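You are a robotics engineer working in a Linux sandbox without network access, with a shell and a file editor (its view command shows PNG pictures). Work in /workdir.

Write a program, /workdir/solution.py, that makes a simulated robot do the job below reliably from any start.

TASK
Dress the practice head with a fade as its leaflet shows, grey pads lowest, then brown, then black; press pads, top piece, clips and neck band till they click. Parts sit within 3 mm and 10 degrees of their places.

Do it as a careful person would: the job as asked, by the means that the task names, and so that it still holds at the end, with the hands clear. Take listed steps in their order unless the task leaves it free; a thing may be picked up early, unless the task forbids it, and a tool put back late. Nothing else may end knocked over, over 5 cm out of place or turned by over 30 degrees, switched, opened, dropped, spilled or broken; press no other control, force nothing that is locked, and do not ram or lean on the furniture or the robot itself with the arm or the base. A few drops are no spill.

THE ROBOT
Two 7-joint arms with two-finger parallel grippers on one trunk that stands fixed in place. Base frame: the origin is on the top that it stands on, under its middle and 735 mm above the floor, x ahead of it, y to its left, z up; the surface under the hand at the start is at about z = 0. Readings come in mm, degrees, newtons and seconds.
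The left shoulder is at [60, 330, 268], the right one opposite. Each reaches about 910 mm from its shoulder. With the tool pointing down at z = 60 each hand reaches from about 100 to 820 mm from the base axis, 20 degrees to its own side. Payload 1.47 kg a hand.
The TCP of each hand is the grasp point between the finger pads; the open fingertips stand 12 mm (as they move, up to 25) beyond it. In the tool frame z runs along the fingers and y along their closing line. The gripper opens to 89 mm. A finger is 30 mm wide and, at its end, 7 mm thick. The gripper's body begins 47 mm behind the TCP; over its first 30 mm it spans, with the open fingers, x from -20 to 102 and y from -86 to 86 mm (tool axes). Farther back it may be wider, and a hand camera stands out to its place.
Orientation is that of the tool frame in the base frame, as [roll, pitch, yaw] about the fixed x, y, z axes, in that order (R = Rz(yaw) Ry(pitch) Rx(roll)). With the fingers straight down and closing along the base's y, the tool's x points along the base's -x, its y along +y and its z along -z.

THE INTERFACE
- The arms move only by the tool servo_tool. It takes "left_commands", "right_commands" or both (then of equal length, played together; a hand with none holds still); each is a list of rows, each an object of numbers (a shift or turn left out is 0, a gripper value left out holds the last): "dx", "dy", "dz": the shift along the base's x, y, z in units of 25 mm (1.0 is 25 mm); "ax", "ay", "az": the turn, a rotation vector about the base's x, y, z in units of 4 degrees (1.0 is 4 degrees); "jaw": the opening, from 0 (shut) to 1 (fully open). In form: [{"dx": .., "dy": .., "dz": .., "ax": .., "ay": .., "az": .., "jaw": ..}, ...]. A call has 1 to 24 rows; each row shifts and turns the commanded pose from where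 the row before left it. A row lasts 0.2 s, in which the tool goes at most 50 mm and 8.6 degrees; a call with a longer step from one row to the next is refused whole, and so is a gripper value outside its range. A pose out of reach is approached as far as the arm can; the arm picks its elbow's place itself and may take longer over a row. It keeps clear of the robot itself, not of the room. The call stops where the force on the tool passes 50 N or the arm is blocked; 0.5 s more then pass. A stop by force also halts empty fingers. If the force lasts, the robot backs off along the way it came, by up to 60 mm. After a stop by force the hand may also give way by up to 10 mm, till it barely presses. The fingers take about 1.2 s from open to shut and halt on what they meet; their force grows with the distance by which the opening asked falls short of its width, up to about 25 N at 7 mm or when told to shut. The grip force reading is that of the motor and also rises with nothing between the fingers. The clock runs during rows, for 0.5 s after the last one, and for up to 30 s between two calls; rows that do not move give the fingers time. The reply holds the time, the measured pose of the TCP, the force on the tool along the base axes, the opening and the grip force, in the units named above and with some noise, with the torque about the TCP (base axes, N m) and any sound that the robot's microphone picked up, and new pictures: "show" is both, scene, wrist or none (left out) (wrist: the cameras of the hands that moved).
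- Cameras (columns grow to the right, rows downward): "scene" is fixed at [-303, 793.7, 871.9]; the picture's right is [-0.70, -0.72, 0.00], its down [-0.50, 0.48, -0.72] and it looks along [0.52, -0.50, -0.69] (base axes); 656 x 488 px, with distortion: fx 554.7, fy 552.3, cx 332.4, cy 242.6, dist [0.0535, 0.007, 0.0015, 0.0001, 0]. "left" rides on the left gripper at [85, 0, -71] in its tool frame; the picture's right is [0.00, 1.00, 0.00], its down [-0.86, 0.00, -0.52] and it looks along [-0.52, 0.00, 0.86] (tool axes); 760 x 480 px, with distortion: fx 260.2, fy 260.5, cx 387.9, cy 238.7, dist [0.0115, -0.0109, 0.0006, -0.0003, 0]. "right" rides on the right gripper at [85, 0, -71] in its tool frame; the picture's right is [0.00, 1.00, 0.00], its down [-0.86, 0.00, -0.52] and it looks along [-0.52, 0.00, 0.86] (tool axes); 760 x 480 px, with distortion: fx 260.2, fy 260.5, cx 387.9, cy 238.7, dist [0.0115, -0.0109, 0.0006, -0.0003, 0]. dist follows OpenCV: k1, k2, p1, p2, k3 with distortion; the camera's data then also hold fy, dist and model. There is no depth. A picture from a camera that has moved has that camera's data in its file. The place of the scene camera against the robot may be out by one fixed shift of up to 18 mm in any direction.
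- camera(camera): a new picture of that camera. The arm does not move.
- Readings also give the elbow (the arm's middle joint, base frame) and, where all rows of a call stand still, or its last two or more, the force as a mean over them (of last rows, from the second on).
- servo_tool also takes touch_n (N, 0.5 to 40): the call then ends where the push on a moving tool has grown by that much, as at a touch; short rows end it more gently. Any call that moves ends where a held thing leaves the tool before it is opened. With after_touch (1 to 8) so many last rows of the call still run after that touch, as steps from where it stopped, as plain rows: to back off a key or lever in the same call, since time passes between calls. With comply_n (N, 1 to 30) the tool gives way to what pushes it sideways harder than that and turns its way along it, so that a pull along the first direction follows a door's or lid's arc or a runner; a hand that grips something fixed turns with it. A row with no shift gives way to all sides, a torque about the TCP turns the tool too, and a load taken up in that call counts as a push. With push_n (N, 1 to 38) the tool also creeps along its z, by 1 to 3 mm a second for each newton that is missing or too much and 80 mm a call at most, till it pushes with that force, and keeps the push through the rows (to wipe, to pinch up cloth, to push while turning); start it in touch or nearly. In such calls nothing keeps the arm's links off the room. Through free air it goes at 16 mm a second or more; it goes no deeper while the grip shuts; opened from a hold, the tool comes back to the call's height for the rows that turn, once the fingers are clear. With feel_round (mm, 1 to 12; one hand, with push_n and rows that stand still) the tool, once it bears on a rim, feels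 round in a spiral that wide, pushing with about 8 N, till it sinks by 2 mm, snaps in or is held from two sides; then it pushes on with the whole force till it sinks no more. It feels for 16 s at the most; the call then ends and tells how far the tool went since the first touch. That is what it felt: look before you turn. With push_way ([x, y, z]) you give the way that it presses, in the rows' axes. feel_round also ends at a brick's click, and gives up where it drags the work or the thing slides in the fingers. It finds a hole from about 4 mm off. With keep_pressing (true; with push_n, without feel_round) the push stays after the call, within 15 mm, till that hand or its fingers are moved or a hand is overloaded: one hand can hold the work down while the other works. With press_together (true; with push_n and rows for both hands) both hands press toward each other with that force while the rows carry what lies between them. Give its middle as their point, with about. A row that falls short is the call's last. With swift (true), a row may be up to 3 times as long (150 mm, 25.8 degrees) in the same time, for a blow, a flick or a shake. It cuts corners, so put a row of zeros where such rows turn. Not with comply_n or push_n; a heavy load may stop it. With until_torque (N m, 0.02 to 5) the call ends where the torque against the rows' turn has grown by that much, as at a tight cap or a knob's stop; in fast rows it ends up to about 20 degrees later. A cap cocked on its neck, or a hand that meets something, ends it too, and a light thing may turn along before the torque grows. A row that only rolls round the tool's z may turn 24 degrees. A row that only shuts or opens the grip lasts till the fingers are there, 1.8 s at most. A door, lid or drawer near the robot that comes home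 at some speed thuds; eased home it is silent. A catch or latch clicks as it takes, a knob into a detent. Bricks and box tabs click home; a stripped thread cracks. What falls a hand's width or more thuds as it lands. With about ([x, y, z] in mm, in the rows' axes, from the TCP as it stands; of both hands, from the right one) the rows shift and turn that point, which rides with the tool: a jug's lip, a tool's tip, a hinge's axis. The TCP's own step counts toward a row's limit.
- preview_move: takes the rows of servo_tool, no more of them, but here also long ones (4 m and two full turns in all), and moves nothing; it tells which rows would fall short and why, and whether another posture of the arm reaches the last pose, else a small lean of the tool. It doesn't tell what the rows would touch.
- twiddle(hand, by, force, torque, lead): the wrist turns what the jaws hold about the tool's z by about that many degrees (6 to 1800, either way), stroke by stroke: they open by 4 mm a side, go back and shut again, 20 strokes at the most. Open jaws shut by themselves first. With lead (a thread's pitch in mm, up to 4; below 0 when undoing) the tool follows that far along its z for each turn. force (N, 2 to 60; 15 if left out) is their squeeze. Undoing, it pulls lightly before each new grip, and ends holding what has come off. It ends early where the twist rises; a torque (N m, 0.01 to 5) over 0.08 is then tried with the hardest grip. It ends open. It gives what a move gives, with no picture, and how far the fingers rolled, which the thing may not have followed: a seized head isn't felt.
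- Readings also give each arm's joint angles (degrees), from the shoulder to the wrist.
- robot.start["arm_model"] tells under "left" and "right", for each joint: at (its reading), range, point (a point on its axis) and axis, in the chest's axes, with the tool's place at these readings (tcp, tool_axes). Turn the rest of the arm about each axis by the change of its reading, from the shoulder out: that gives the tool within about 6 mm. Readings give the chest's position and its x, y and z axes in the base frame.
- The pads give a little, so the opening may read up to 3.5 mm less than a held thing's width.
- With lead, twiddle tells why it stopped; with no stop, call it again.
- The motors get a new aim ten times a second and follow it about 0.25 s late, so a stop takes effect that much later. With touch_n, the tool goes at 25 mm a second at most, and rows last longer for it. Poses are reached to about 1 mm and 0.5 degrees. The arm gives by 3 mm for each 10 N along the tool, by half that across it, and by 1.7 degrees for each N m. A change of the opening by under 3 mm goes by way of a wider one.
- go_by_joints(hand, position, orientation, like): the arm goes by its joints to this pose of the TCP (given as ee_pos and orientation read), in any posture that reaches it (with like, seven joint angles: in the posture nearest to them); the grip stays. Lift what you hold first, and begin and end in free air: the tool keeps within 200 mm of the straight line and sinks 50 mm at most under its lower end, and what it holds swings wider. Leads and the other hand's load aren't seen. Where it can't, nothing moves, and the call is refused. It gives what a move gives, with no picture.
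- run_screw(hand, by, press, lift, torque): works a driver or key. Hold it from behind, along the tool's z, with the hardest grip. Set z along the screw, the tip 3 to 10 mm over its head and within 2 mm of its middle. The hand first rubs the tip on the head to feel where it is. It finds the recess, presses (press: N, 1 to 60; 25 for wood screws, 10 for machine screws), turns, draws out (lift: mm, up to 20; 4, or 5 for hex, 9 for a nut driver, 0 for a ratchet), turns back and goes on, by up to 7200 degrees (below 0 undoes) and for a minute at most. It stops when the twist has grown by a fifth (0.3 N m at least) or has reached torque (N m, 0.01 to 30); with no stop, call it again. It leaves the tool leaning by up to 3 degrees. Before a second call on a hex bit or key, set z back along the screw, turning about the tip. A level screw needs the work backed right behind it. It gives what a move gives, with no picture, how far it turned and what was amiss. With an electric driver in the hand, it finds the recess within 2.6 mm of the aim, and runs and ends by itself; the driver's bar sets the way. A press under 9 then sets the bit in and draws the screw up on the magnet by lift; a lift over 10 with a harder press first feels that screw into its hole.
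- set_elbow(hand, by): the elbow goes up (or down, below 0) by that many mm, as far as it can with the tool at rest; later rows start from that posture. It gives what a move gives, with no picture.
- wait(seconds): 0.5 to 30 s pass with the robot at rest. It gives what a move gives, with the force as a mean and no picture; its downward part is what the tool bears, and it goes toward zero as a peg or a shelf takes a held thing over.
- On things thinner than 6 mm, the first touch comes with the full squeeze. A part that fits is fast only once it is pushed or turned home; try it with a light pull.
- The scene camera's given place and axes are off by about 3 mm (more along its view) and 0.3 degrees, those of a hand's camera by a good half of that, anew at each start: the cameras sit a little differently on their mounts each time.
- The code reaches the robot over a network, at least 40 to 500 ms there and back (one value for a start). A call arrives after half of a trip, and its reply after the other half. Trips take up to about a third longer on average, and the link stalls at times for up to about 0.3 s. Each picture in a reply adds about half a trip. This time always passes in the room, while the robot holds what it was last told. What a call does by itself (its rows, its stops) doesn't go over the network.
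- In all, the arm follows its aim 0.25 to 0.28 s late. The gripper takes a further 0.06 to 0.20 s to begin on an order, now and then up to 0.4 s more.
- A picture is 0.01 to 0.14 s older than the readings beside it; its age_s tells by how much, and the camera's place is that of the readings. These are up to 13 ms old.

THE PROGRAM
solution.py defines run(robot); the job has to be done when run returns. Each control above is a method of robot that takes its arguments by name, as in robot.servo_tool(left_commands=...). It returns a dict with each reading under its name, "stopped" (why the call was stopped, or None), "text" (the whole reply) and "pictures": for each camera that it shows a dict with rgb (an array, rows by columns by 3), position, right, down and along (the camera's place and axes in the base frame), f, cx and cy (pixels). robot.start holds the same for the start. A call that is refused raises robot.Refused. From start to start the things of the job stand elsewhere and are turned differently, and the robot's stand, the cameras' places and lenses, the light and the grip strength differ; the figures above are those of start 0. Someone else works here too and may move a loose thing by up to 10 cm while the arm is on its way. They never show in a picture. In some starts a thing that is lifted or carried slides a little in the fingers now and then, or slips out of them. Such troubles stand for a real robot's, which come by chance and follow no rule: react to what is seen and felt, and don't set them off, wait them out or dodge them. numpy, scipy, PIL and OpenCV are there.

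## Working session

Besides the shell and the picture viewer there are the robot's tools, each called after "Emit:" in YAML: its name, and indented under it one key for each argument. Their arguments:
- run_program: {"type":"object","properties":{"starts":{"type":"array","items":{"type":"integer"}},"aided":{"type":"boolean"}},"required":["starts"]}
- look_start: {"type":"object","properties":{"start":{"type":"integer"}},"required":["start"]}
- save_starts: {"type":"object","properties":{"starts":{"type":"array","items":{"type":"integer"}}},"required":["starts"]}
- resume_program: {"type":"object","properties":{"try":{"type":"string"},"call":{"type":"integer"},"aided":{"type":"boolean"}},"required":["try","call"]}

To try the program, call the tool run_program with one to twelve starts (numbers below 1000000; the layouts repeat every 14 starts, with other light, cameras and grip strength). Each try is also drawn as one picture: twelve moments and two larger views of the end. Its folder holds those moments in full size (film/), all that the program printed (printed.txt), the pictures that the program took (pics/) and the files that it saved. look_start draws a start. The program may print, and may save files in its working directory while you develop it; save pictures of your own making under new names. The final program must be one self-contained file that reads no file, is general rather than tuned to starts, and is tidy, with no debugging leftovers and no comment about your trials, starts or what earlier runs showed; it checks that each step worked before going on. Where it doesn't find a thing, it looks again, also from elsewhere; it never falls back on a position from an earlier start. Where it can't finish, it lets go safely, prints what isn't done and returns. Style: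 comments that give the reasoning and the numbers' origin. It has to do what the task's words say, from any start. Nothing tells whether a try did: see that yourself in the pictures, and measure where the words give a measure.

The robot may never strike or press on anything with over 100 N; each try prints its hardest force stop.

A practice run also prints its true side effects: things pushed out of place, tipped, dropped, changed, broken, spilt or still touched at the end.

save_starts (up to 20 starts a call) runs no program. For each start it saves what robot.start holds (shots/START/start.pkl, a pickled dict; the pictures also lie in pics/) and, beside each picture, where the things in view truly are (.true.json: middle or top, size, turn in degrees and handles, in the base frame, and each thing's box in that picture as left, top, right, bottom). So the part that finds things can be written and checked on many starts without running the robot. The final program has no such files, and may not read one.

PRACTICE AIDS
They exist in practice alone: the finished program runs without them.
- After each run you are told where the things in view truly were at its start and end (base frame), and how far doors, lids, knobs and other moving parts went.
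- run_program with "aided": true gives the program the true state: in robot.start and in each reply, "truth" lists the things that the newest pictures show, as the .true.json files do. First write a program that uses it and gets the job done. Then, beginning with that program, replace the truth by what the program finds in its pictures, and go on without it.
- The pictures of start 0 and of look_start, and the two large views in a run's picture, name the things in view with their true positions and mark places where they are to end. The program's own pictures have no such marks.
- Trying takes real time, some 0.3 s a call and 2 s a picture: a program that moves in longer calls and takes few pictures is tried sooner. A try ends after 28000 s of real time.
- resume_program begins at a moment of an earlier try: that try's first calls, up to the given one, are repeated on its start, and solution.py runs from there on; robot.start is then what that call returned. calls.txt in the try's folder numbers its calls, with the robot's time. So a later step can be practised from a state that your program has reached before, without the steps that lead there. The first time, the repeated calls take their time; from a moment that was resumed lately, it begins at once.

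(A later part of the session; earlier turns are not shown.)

Emit:
run_program:
  starts: [15,4,5,6,7,8]
  aided: true

```text
start 15: the program ran to its end; ended at 823 s after 405 calls; force stops 0; side effects: none; picture: runs/016_start15/film.png
truly, at the start (base frame, mm): stubble pad middle [77.0, 528.0, 7.0], turned -11.0 degrees; stubble pad middle [28.0, 636.0, 7.0], turned -161.0 degrees; stubble pad middle [402.0, 238.0, 7.0], turned -172.0 degrees; short hair pad middle [413.0, 845.0, 10.0], turned 95.0 degrees; short hair pad middle [254.0, 595.0, 10.0], turned 118.0 degrees; short hair pad middle [319.0, 323.0, 10.0], turned 17.0 degrees; long hair pad middle [256.0, 833.0, 11.0], turned -66.0 degrees; long hair pad middle [342.0, 700.0, 11.0], turned -124.0 degrees; long hair pad middle [292.0, 137.0, 11.0], turned -99.0 degrees; top hair piece middle [472.0, 556.0, 24.0], turned -81.0 degrees; orange claw clip middle [428.0, 314.0, 15.0], turned 116.0 degrees; pink claw clip middle [408.0, 163.0, 15.0], turned 35.0 degrees; neck band middle [132.0, 158.0, 28.0], turned 147.0 degrees
truly, at the end (base frame, mm): stubble pad middle [305.0, 445.0, 194.0], turned -90.0 degrees; stubble pad middle [311.0, 495.0, 178.0], turned -106.0 degrees; stubble pad middle [311.0, 395.0, 178.0], turned -74.0 degrees; short hair pad middle [340.0, 445.0, 221.0], turned 90.0 degrees; short hair pad middle [347.0, 502.0, 203.0], turned 75.0 degrees; short hair pad middle [347.0, 388.0, 203.0], turned -74.0 degrees; long hair pad middle [385.0, 445.0, 230.0], turned -89.0 degrees; long hair pad middle [392.0, 497.0, 213.0], turned -106.0 degrees; long hair pad middle [392.0, 394.0, 213.0], turned -73.0 degrees; top hair piece middle [450.0, 445.0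, 192.0], turned -90.0 degrees; orange claw clip middle [457.0, 465.0, 227.0], turned -90.0 degrees; pink claw clip middle [458.0, 425.0, 227.0], turned -90.0 degrees; neck band middle [265.0, 445.0, 117.0], turned -90.0 degrees
Setback: the fingers didn't close on the black pad.
Setback: the black pad didn't show clearly where it was expected.
The head is dressed.

start 4: the program ran to its end; ended at 573 s after 334 calls; force stops 0; side effects: none; picture: runs/016_start4/film.png
truly, at the start (base frame, mm): stubble pad middle [357.0, 202.0, 7.0], turned 10.0 degrees; stubble pad middle [544.0, -67.0, 7.0], turned -140.0 degrees; stubble pad middle [35.0, -179.0, 7.0], turned 49.0 degrees; short hair pad middle [26.0, 104.0, 10.0], turned -142.0 degrees; short hair pad middle [251.0, 85.0, 10.0], turned 61.0 degrees; short hair pad middle [214.0, -273.0, 10.0], turned -62.0 degrees; long hair pad middle [194.0, 276.0, 11.0], turned -100.0 degrees; long hair pad middle [357.0, 38.0, 11.0], turned -129.0 degrees; long hair pad middle [170.0, -378.0, 11.0], turned -97.0 degrees; top hair piece middle [487.0, 135.0, 24.0], turned -92.0 degrees; orange claw clip middle [468.0, -59.0, 15.0], turned 170.0 degrees; pink claw clip middle [251.0, -414.0, 15.0], turned -61.0 degrees; neck band middle [338.0, -256.0, 28.0], turned -51.0 degrees
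truly, at the end (base frame, mm): stubble pad middle [262.0, -55.0, 178.0], turned -106.0 degrees; stubble pad middle [262.0, -155.0, 178.0], turned -73.0 degrees; stubble pad middle [255.0, -105.0, 194.0], turned -90.0 degrees; short hair pad middle [290.0, -105.0, 221.0], turned -88.0 degrees; short hair pad middle [298.0, -48.0, 203.0], turned 74.0 degrees; short hair pad middle [298.0, -162.0, 203.0], turned -74.0 degrees; long hair pad middle [194.0, 276.0, 11.0], turned -100.0 degrees; long hair pad middle [357.0, 38.0, 11.0], turned -129.0 degrees; long hair pad middle [170.0, -378.0, 11.0], turned -97.0 degrees; top hair piece middle [487.0, 135.0, 24.0], turned -92.0 degrees; orange claw clip middle [468.0, -59.0, 15.0], turned 170.0 degrees; pink claw clip middle [251.0, -414.0, 15.0], turned -61.0 degrees; neck band middle [338.0, -256.0, 28.0], turned -51.0 degrees
Setback: the right arm refused the way.
Setback: the fingers met something on their way to the black pad.
Setback: the fingers met something on their way to the black pad.
Setback: the fingers met something on their way to the black pad.
Setback: the fingers met something on their way to the black pad.
Setback: the fingers met something on their way to the black pad.
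Setback: the fingers met something on their way to the black pad.
Setback: the fingers met something on their way to the black pad.
Stopping: dev.
Not put on: black pad, black pad, black pad, top piece, orange clip, pink clip, neck band.

start 5: the program ran to its end; ended at 791 s after 399 calls; force stops 0; side effects: none; picture: runs/016_start5/film.png
truly, at the start (base frame, mm): stubble pad middle [160.0, -283.0, 7.0], turned -157.0 degrees; stubble pad middle [467.0, 173.0, 7.0], turned -76.0 degrees; stubble pad middle [119.0, -113.0, 7.0], turned 107.0 degrees; short hair pad middle [88.0, 94.0, 10.0], turned 145.0 degrees; short hair pad middle [282.0, 67.0, 10.0], turned 158.0 degrees; short hair pad middle [330.0, -543.0, 10.0], turned -55.0 degrees; long hair pad middle [241.0, 231.0, 11.0], turned -74.0 degrees; long hair pad middle [370.0, 110.0, 11.0], turned -79.0 degrees; long hair pad middle [354.0, -426.0, 11.0], turned -65.0 degrees; top hair piece middle [578.0, -29.0, 24.0], turned -92.0 degrees; orange claw clip middle [256.0, -473.0, 15.0], turned 132.0 degrees; pink claw clip middle [337.0, -265.0, 15.0], turned 129.0 degrees; neck band middle [149.0, -519.0, 28.0], turned 127.0 degrees
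truly, at the end (base frame, mm): stubble pad middle [312.0, -205.0, 178.0], turned -73.0 degrees; stubble pad middle [312.0, -105.0, 178.0], turned -106.0 degrees; stubble pad middle [305.0, -155.0, 194.0], turned -90.0 degrees; short hair pad middle [348.0, -212.0, 203.0], turned -74.0 degrees; short hair pad middle [348.0, -98.0, 203.0], turned 73.0 degrees; short hair pad middle [340.0, -155.0, 221.0], turned -90.0 degrees; long hair pad middle [386.0, -155.0, 230.0], turned -90.0 degrees; long hair pad middle [392.0, -103.0, 213.0], turned -106.0 degrees; long hair pad middle [392.0, -207.0, 213.0], turned -73.0 degrees; top hair piece middle [450.0, -155.0, 192.0], turned -90.0 degrees; orange claw clip middle [458.0, -135.0, 227.0], turned -90.0 degrees; pink claw clip middle [458.0, -175.0, 227.0], turned 90.0 degrees; neck band middle [266.0, -155.0, 117.0], turned -90.0 degrees
Setback: the orange clip is no longer where it was.
Setback: the orange clip didn't show clearly where it was expected.
The head is dressed.

start 6: the program ran to its end; ended at 805 s after 452 calls; force stops 0; side effects: none; picture: runs/016_start6/film.png
truly, at the start (base frame, mm): stubble pad middle [163.0, 438.0, 7.0], turned -118.0 degrees; stubble pad middle [294.0, 410.0, 7.0], turned 72.0 degrees; stubble pad middle [392.0, -309.0, 7.0], turned -164.0 degrees; short hair pad middle [71.0, 171.0, 10.0], turned 47.0 degrees; short hair pad middle [548.0, 26.0, 10.0], turned -65.0 degrees; short hair pad middle [430.0, -191.0, 10.0], turned 23.0 degrees; long hair pad middle [271.0, 292.0, 11.0], turned -64.0 degrees; long hair pad middle [380.0, 239.0, 11.0], turned -68.0 degrees; long hair pad middle [258.0, -169.0, 11.0], turned -109.0 degrees;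 top hair piece middle [510.0, 278.0, 24.0], turned -99.0 degrees; orange claw clip middle [225.0, -380.0, 15.0], turned 46.0 degrees; pink claw clip middle [183.0, -255.0, 15.0], turned -70.0 degrees; neck band middle [250.0, -69.0, 28.0], turned 165.0 degrees
truly, at the end (base frame, mm): stubble pad middle [305.0, 45.0, 194.0], turned -90.0 degrees; stubble pad middle [312.0, -5.0, 178.0], turned -74.0 degrees; stubble pad middle [312.0, 95.0, 178.0], turned -106.0 degrees; short hair pad middle [340.0, 45.0, 221.0], turned 90.0 degrees; short hair pad middle [348.0, -12.0, 203.0], turned -74.0 degrees; short hair pad middle [348.0, 102.0, 203.0], turned -106.0 degrees; long hair pad middle [392.0, -7.0, 213.0], turned -75.0 degrees; long hair pad middle [392.0, 97.0, 213.0], turned -107.0 degrees; long hair pad middle [386.0, 45.0, 230.0], turned -90.0 degrees; top hair piece middle [450.0, 45.0, 192.0], turned -90.0 degrees; orange claw clip middle [458.0, 65.0, 227.0], turned -90.0 degrees; pink claw clip middle [458.0, 25.0, 227.0], turned 90.0 degrees; neck band middle [266.0, 45.0, 117.0], turned -90.0 degrees
Setback: the grey pad slipped out of the fingers.
Setback: the brown pad slipped out of the fingers.
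The head is dressed.

start 7: the program ran to its end; ended at 903 s after 452 calls; force stops 0; side effects: none; picture: runs/016_start7/film.png
truly, at the start (base frame, mm): stubble pad middle [350.0, -33.0, 7.0], turned 141.0 degrees; stubble pad middle [274.0, 86.0, 7.0], turned -130.0 degrees; stubble pad middle [412.0, -438.0, 7.0], turned 72.0 degrees; short hair pad middle [100.0, 16.0, 10.0], turned -1.0 degrees; short hair pad middle [564.0, -174.0, 10.0], turned 27.0 degrees; short hair pad middle [205.0, -315.0, 10.0], turned 30.0 degrees; long hair pad middle [240.0, 225.0, 11.0], turned -106.0 degrees; long hair pad middle [377.0, 73.0, 11.0], turned -103.0 degrees; long hair pad middle [222.0, -417.0, 11.0], turned -112.0 degrees; top hair piece middle [483.0, -39.0, 24.0], turned -92.0 degrees; orange claw clip middle [218.0, -498.0, 15.0], turned -41.0 degrees; pink claw clip middle [318.0, -495.0, 15.0], turned 93.0 degrees; neck band middle [363.0, -353.0, 28.0], turned -7.0 degrees
truly, at the end (base frame, mm): stubble pad middle [312.0, -205.0, 178.0], turned -74.0 degrees; stubble pad middle [305.0, -155.0, 194.0], turned -90.0 degrees; stubble pad middle [312.0, -105.0, 178.0], turned -106.0 degrees; short hair pad middle [348.0, -98.0, 203.0], turned 73.0 degrees; short hair pad middle [348.0, -212.0, 203.0], turned -74.0 degrees; short hair pad middle [340.0, -155.0, 221.0], turned 91.0 degrees; long hair pad middle [386.0, -155.0, 230.0], turned -89.0 degrees; long hair pad middle [392.0, -103.0, 213.0], turned -106.0 degrees; long hair pad middle [392.0, -206.0, 213.0], turned -74.0 degrees; top hair piece middle [450.0, -155.0, 192.0], turned -89.0 degrees; orange claw clip middle [458.0, -135.0, 227.0], turned 90.0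 degrees; pink claw clip middle [458.0, -175.0, 227.0], turned -90.0 degrees; neck band middle [266.0, -155.0, 117.0], turned 90.0 degrees
Setback: the grey pad didn't show clearly where it was expected.
Setback: the grey pad didn't show clearly where it was expected.
Setback: the neck band slipped out of the fingers.
The head is dressed.

start 8: the program ran to its end; ended at 333 s after 283 calls; force stops 0; side effects: none; picture: runs/016_start8/film.png
truly, at the start (base frame, mm): stubble pad middle [154.0, 46.0, 7.0], turned 153.0 degrees; stubble pad middle [401.0, 378.0, 7.0], turned -163.0 degrees; stubble pad middle [325.0, -454.0, 7.0], turned -23.0 degrees; short hair pad middle [116.0, 213.0, 10.0], turned -151.0 degrees; short hair pad middle [358.0, 65.0, 10.0], turned -110.0 degrees; short hair pad middle [285.0, -310.0, 10.0], turned 155.0 degrees; long hair pad middle [278.0, 217.0, 11.0], turned -80.0 degrees; long hair pad middle [360.0, 201.0, 11.0], turned -90.0 degrees; long hair pad middle [197.0, -196.0, 11.0], turned -58.0 degrees; top hair piece middle [488.0, 196.0, 24.0], turned -56.0 degrees; orange claw clip middle [435.0, -400.0, 15.0], turned -147.0 degrees; pink claw clip middle [75.0, -224.0, 15.0], turned 134.0 degrees; neck band middle [319.0, -194.0, 28.0], turned 168.0 degrees; practice head leaflet middle [584.0, -231.0, 133.0], turned -90.0 degrees
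truly, at the end (base frame, mm): stubble pad middle [312.0, -105.0, 178.0], turned -74.0 degrees; stubble pad middle [305.0, -55.0, 194.0], turned -90.0 degrees; stubble pad middle [312.0, -5.0, 178.0], turned -106.0 degrees; short hair pad middle [116.0, 213.0, 10.0], turned -151.0 degrees; short hair pad middle [358.0, 65.0, 10.0], turned -110.0 degrees; short hair pad middle [348.0, 2.0, 203.0], turned -105.0 degrees; long hair pad middle [197.0, -196.0, 11.0], turned -58.0 degrees; top hair piece middle [488.0, 196.0, 24.0], turned -56.0 degrees; orange claw clip middle [435.0, -400.0, 15.0], turned -147.0 degrees; pink claw clip middle [75.0, -224.0, 15.0], turned 134.0 degrees; neck band middle [319.0, -194.0, 28.0], turned 168.0 degrees
Setback: the right arm refused the way.
Setback: the right arm refused the way.
Setback: the right arm refused the way.
Setback: the right arm refused the way.
Setback: the right arm refused the way.
Setback: the right arm refused the way.
Setback: the right arm refused the way.
Stopping: dev.
Not put on: brown pad, brown pad, black pad, black pad, black pad, top piece, orange clip, pink clip, neck band.
```

```bash
cd /workdir && cat tr.sh && sh tr.sh 016_start4 016_start8 | cut -c1-260 | tail -120
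```

```text
for d in "$@"; do echo "== $d"; grep -v "^    push\|^  seen\| direct \|release\|aside\|felt a touch\|touch.*row's line" runs/$d/trace.txt | cut -c1-190; done
    REFUSED 154 go_by_joints it found no way there; nothing moved [120.  19. -33. 117.  -1.  42.  63.] [ 99. 205. 125.]
    REFUSED 156 go_by_joints it found no way there; nothing moved [120.  19. -33. 117.  -1.  42.  63.] [ 99. 205. 125.]
    REFUSED 158 go_by_joints it found no way there; nothing moved [120.  19. -33. 117.  -1.  42.  63.] [ 99. 205. 125.]
    REFUSED 159 go_by_joints it found no way there; nothing moved [120.  19. -33. 117.  -1.  42.  63.] [ 99. 205. 125.]
    REFUSED 160 go_by_joints it found no way there; nothing moved [112.  17. -26. 117.   1.  43.  58.] [100. 199. 123.]
    REFUSED 162 go_by_joints it found no way there; nothing moved [112.  17. -26. 117.   1.  43.  58.] [100. 199. 123.]
    REFUSED 163 go_by_joints it found no way there; nothing moved [109.  17. -22. 117.   1.  43.  57.] [100. 197. 122.]
    REFUSED 164 go_by_joints it found no way there; nothing moved [120.  19. -33. 117.  -1.  42.  63.] [ 99. 205. 125.]
    REFUSED 165 go_by_joints it found no way there; nothing moved [113.  17. -26. 117.   0.  43.  59.] [100. 200. 122.]
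    REFUSED 166 go_by_joints it found no way there; nothing moved [109.  17. -23. 117.   0.  43.  57.] [100. 198. 122.]
    REFUSED 168 go_by_joints it found no way there; nothing moved [109.  17. -23. 117.   0.  43.  57.] [100. 198. 122.]
    REFUSED 169 go_by_joints it found no way there; nothing moved [120.  19. -33. 117.  -1.  42.  63.] [ 99. 205. 125.]
    REFUSED 170 go_by_joints it found no way there; nothing moved [113.  18. -26. 117.  -0.  43.  60.] [100. 200. 121.]
    REFUSED 171 go_by_joints it found no way there; nothing moved [109.  17. -23. 117.  -0.  43.  58.] [100. 197. 120.]
    REFUSED 173 go_by_joints it found no way there; nothing moved [109.  17. -23. 117.  -0.  43.  58.] [100. 197. 120.]
Setback: the right arm refused the way.
    REFUSED 176 go_by_joints it found no way there; nothing moved [  65.   18.   26.  116.  -26.   46. -100.] [ 99. 205. 125.]
    REFUSED 178 go_by_joints it found no way there; nothing moved [  65.   18.   26.  116.  -26.   46. -100.] [ 99. 205. 125.]
    REFUSED 180 go_by_joints it found no way there; nothing moved [  65.   18.   26.  116.  -26.   46. -100.] [ 99. 205. 125.]
    REFUSED 182 go_by_joints it found no way there; nothing moved [  65.   18.   26.  116.  -26.   46. -100.] [ 99. 205. 125.]
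    REFUSED 183 go_by_joints it found no way there; nothing moved [  65.   18.   26.  116.  -26.   46. -100.] [ 99. 205. 125.]
    REFUSED 184 go_by_joints it found no way there; nothing moved [ 66.  18.  24. 116. -26.  46. -97.] [105. 200. 121.]
    REFUSED 185 go_by_joints it found no way there; nothing moved [ 67.  18.  23. 116. -25.  46. -96.] [107. 198. 118.]
    REFUSED 186 go_by_joints it found no way there; nothing moved [ 67.  18.  22. 116. -25.  46. -95.] [109. 196. 117.]
    REFUSED 187 go_by_joints it found no way there; nothing moved [  65.   18.   26.  116.  -26.   46. -100.] [ 99. 205. 125.]
    REFUSED 188 go_by_joints it found no way there; nothing moved [ 66.  18.  24. 116. -26.  46. -97.] [105. 200. 121.]
    REFUSED 189 go_by_joints it found no way there; nothing moved [ 67.  18.  23. 116. -25.  46. -96.] [107. 198. 118.]
    REFUSED 190 go_by_joints it found no way there; nothing moved [ 67.  18.  22. 116. -25.  46. -95.] [109. 196. 117.]
    REFUSED 191 go_by_joints it found no way there; nothing moved [  65.   18.   26.  116.  -26.   46. -100.] [ 99. 205. 125.]
    REFUSED 192 go_by_joints it found no way there; nothing moved [ 66.  18.  24. 116. -26.  46. -97.] [105. 200. 121.]
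    REFUSED 193 go_by_joints it found no way there; nothing moved [ 67.  18.  23. 116. -25.  46. -96.] [107. 198. 118.]
    REFUSED 194 go_by_joints it found no way there; nothing moved [ 67.  18.  22. 116. -25.  46. -95.] [109. 196. 117.]
Setback: the right arm refused the way.
    REFUSED 196 go_by_joints it found no way there; nothing moved [  65.   18.   26.  116.  -26.   46. -100.] [ 99. 205. 125.]
    REFUSED 197 go_by_joints it found no way there; nothing moved [ 66.  18.  24. 116. -26.  46. -97.] [105. 200. 121.]
    REFUSED 198 go_by_joints it found no way there; nothing moved [ 67.  18.  23. 116. -25.  46. -96.] [107. 198. 118.]
    REFUSED 199 go_by_joints it found no way there; nothing moved [ 67.  18.  22. 116. -25.  46. -95.] [109. 196. 117.]
    REFUSED 200 go_by_joints it found no way there; nothing moved [  65.   18.   26.  116.  -26.   46. -100.] [ 99. 205. 125.]
    REFUSED 201 go_by_joints it found no way there; nothing moved [ 66.  18.  24. 116. -26.  46. -97.] [105. 200. 121.]
    REFUSED 202 go_by_joints it found no way there; nothing moved [ 67.  18.  23. 116. -25.  46. -96.] [107. 198. 118.]
    REFUSED 203 go_by_joints it found no way there; nothing moved [ 67.  18.  22. 116. -25.  46. -95.] [109. 196. 117.]
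    REFUSED 204 go_by_joints it found no way there; nothing moved [  65.   18.   26.  116.  -26.   46. -100.] [ 99. 205. 125.]
    REFUSED 205 go_by_joints it found no way there; nothing moved [ 66.  18.  24. 116. -26.  46. -97.] [105. 200. 121.]
    REFUSED 206 go_by_joints it found no way there; nothing moved [ 67.  18.  23. 116. -25.  46. -96.] [107. 198. 118.]
    REFUSED 207 go_by_joints it found no way there; nothing moved [ 67.  18.  22. 116. -25.  46. -95.] [109. 196. 117.]
    REFUSED 208 go_by_joints it found no way there; nothing moved [  65.   18.   26.  116.  -26.   46. -100.] [ 99. 205. 125.]
    REFUSED 209 go_by_joints it found no way there; nothing moved [ 66.  18.  24. 116. -26.  46. -97.] [105. 200. 121.]
    REFUSED 210 go_by_joints it found no way there; nothing moved [ 67.  18.  23. 116. -25.  46. -96.] [107. 198. 118.]
    REFUSED 211 go_by_joints it found no way there; nothing moved [ 67.  18.  22. 116. -25.  46. -95.] [109. 196. 117.]
Setback: the right arm refused the way.
    REFUSED 213 go_by_joints it found no way there; nothing moved [  65.   18.   26.  116.  -26.   46. -100.] [ 99. 205. 125.]
    REFUSED 214 go_by_joints it found no way there; nothing moved [ 66.  18.  24. 116. -26.  46. -97.] [105. 200. 121.]
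    REFUSED 215 go_by_joints it found no way there; nothing moved [ 67.  18.  23. 116. -25.  46. -96.] [107. 198. 118.]
    REFUSED 216 go_by_joints it found no way there; nothing moved [ 67.  18.  22. 116. -25.  46. -95.] [109. 196. 117.]
    REFUSED 217 go_by_joints it found no way there; nothing moved [  65.   18.   26.  116.  -26.   46. -100.] [ 99. 205. 125.]
    REFUSED 218 go_by_joints it found no way there; nothing moved [ 66.  18.  24. 116. -26.  46. -97.] [105. 200. 121.]
    REFUSED 219 go_by_joints it found no way there; nothing moved [ 67.  18.  23. 116. -25.  46. -96.] [107. 198. 118.]
    REFUSED 220 go_by_joints it found no way there; nothing moved [ 67.  18.  22. 116. -25.  46. -95.] [109. 196. 117.]
    REFUSED 221 go_by_joints it found no way there; nothing moved [  65.   18.   26.  116.  -26.   46. -100.] [ 99. 205. 125.]
    REFUSED 222 go_by_joints it found no way there; nothing moved [ 66.  18.  24. 116. -26.  46. -97.] [105. 200. 121.]
    REFUSED 223 go_by_joints it found no way there; nothing moved [ 67.  18.  23. 116. -25.  46. -96.] [107. 198. 118.]
    REFUSED 224 go_by_joints it found no way there; nothing moved [ 67.  18.  22. 116. -25.  46. -95.] [109. 196. 117.]
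    REFUSED 225 go_by_joints it found no way there; nothing moved [  65.   18.   26.  116.  -26.   46. -100.] [ 99. 205. 125.]
    REFUSED 226 go_by_joints it found no way there; nothing moved [ 66.  18.  24. 116. -26.  46. -97.] [105. 200. 121.]
    REFUSED 227 go_by_joints it found no way there; nothing moved [ 67.  18.  23. 116. -25.  46. -96.] [107. 198. 118.]
    REFUSED 228 go_by_joints it found no way there; nothing moved [ 67.  18.  22. 116. -25.  46. -95.] [109. 196. 117.]
Setback: the right arm refused the way.
    REFUSED 230 go_by_joints it found no way there; nothing moved [  65.   18.   26.  116.  -26.   46. -100.] [ 99. 205. 125.]
    REFUSED 231 go_by_joints it found no way there; nothing moved [ 66.  18.  24. 116. -26.  46. -97.] [105. 200. 121.]
    REFUSED 232 go_by_joints it found no way there; nothing moved [ 67.  18.  23. 116. -25.  46. -96.] [107. 198. 118.]
    REFUSED 233 go_by_joints it found no way there; nothing moved [ 67.  18.  22. 116. -25.  46. -95.] [109. 196. 117.]
    REFUSED 234 go_by_joints it found no way there; nothing moved [  65.   18.   26.  116.  -26.   46. -100.] [ 99. 205. 125.]
    REFUSED 235 go_by_joints it found no way there; nothing moved [ 66.  18.  24. 116. -26.  46. -97.] [105. 200. 121.]
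    REFUSED 236 go_by_joints it found no way there; nothing moved [ 67.  18.  23. 116. -25.  46. -96.] [107. 198. 118.]
    REFUSED 237 go_by_joints it found no way there; nothing moved [ 67.  18.  22. 116. -25.  46. -95.] [109. 196. 117.]
    REFUSED 238 go_by_joints it found no way there; nothing moved [  65.   18.   26.  116.  -26.   46. -100.] [ 99. 205. 125.]
    REFUSED 239 go_by_joints it found no way there; nothing moved [ 66.  18.  24. 116. -26.  46. -97.] [105. 200. 121.]
    REFUSED 240 go_by_joints it found no way there; nothing moved [ 67.  18.  23. 116. -25.  46. -96.] [107. 198. 118.]
    REFUSED 241 go_by_joints it found no way there; nothing moved [ 67.  18.  22. 116. -25.  46. -95.] [109. 196. 117.]
    REFUSED 242 go_by_joints it found no way there; nothing moved [  65.   18.   26.  116.  -26.   46. -100.] [ 99. 205. 125.]
    REFUSED 243 go_by_joints it found no way there; nothing moved [ 66.  18.  24. 116. -26.  46. -97.] [105. 200. 121.]
    REFUSED 244 go_by_joints it found no way there; nothing moved [ 67.  18.  23. 116. -25.  46. -96.] [107. 198. 118.]
    REFUSED 245 go_by_joints it found no way there; nothing moved [ 67.  18.  22. 116. -25.  46. -95.] [109. 196. 117.]
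Setback: the right arm refused the way.
    REFUSED 247 go_by_joints it found no way there; nothing moved [  65.   18.   26.  116.  -26.   46. -100.] [ 99. 205. 125.]
    REFUSED 248 go_by_joints it found no way there; nothing moved [ 66.  18.  24. 116. -26.  46. -97.] [105. 200. 121.]
    REFUSED 249 go_by_joints it found no way there; nothing moved [ 67.  18.  23. 116. -25.  46. -96.] [107. 198. 118.]
    REFUSED 250 go_by_joints it found no way there; nothing moved [ 67.  18.  22. 116. -25.  46. -95.] [109. 196. 117.]
    REFUSED 251 go_by_joints it found no way there; nothing moved [  65.   18.   26.  116.  -26.   46. -100.] [ 99. 205. 125.]
    REFUSED 252 go_by_joints it found no way there; nothing moved [ 66.  18.  24. 116. -26.  46. -97.] [105. 200. 121.]
    REFUSED 253 go_by_joints it found no way there; nothing moved [ 67.  18.  23. 116. -25.  46. -96.] [107. 198. 118.]
    REFUSED 254 go_by_joints it found no way there; nothing moved [ 67.  18.  22. 116. -25.  46. -95.] [109. 196. 117.]
    REFUSED 255 go_by_joints it found no way there; nothing moved [  65.   18.   26.  116.  -26.   46. -100.] [ 99. 205. 125.]
    REFUSED 256 go_by_joints it found no way there; nothing moved [ 66.  18.  24. 116. -26.  46. -97.] [105. 200. 121.]
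    REFUSED 257 go_by_joints it found no way there; nothing moved [ 67.  18.  23. 116. -25.  46. -96.] [107. 198. 118.]
    REFUSED 258 go_by_joints it found no way there; nothing moved [ 67.  18.  22. 116. -25.  46. -95.] [109. 196. 117.]
    REFUSED 259 go_by_joints it found no way there; nothing moved [  65.   18.   26.  116.  -26.   46. -100.] [ 99. 205. 125.]
    REFUSED 260 go_by_joints it found no way there; nothing moved [ 66.  18.  24. 116. -26.  46. -97.] [105. 200. 121.]
    REFUSED 261 go_by_joints it found no way there; nothing moved [ 67.  18.  23. 116. -25.  46. -96.] [107. 198. 118.]
    REFUSED 262 go_by_joints it found no way there; nothing moved [ 67.  18.  22. 116. -25.  46. -95.] [109. 196. 117.]
Setback: the right arm refused the way.
    REFUSED 264 go_by_joints it found no way there; nothing moved [  65.   18.   26.  116.  -26.   46. -100.] [ 99. 205. 125.]
    REFUSED 265 go_by_joints it found no way there; nothing moved [ 66.  18.  24. 116. -26.  46. -97.] [105. 200. 121.]
    REFUSED 266 go_by_joints it found no way there; nothing moved [ 67.  18.  23. 116. -25.  46. -96.] [107. 198. 118.]
    REFUSED 267 go_by_joints it found no way there; nothing moved [ 67.  18.  22. 116. -25.  46. -95.] [109. 196. 117.]
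    REFUSED 268 go_by_joints it found no way there; nothing moved [  65.   18.   26.  116.  -26.   46. -100.] [ 99. 205. 125.]
    REFUSED 269 go_by_joints it found no way there; nothing moved [ 66.  18.  24. 116. -26.  46. -97.] [105. 200. 121.]
    REFUSED 270 go_by_joints it found no way there; nothing moved [ 67.  18.  23. 116. -25.  46. -96.] [107. 198. 118.]
    REFUSED 271 go_by_joints it found no way there; nothing moved [ 67.  18.  22. 116. -25.  46. -95.] [109. 196. 117.]
    REFUSED 272 go_by_joints it found no way there; nothing moved [  65.   18.   26.  116.  -26.   46. -100.] [ 99. 205. 125.]
    REFUSED 273 go_by_joints it found no way there; nothing moved [ 66.  18.  24. 116. -26.  46. -97.] [105. 200. 121.]
    REFUSED 274 go_by_joints it found no way there; nothing moved [ 67.  18.  23. 116. -25.  46. -96.] [107. 198. 118.]
    REFUSED 275 go_by_joints it found no way there; nothing moved [ 67.  18.  22. 116. -25.  46. -95.] [109. 196. 117.]
    REFUSED 276 go_by_joints it found no way there; nothing moved [  65.   18.   26.  116.  -26.   46. -100.] [ 99. 205. 125.]
    REFUSED 277 go_by_joints it found no way there; nothing moved [ 66.  18.  24. 116. -26.  46. -97.] [105. 200. 121.]
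    REFUSED 278 go_by_joints it found no way there; nothing moved [ 67.  18.  23. 116. -25.  46. -96.] [107. 198. 118.]
    REFUSED 279 go_by_joints it found no way there; nothing moved [ 67.  18.  22. 116. -25.  46. -95.] [109. 196. 117.]
Setback: the right arm refused the way.
Stopping: dev.
Not put on: brown pad, brown pad, black pad, black pad, black pad, top piece, orange clip, pink clip, neck band.
```

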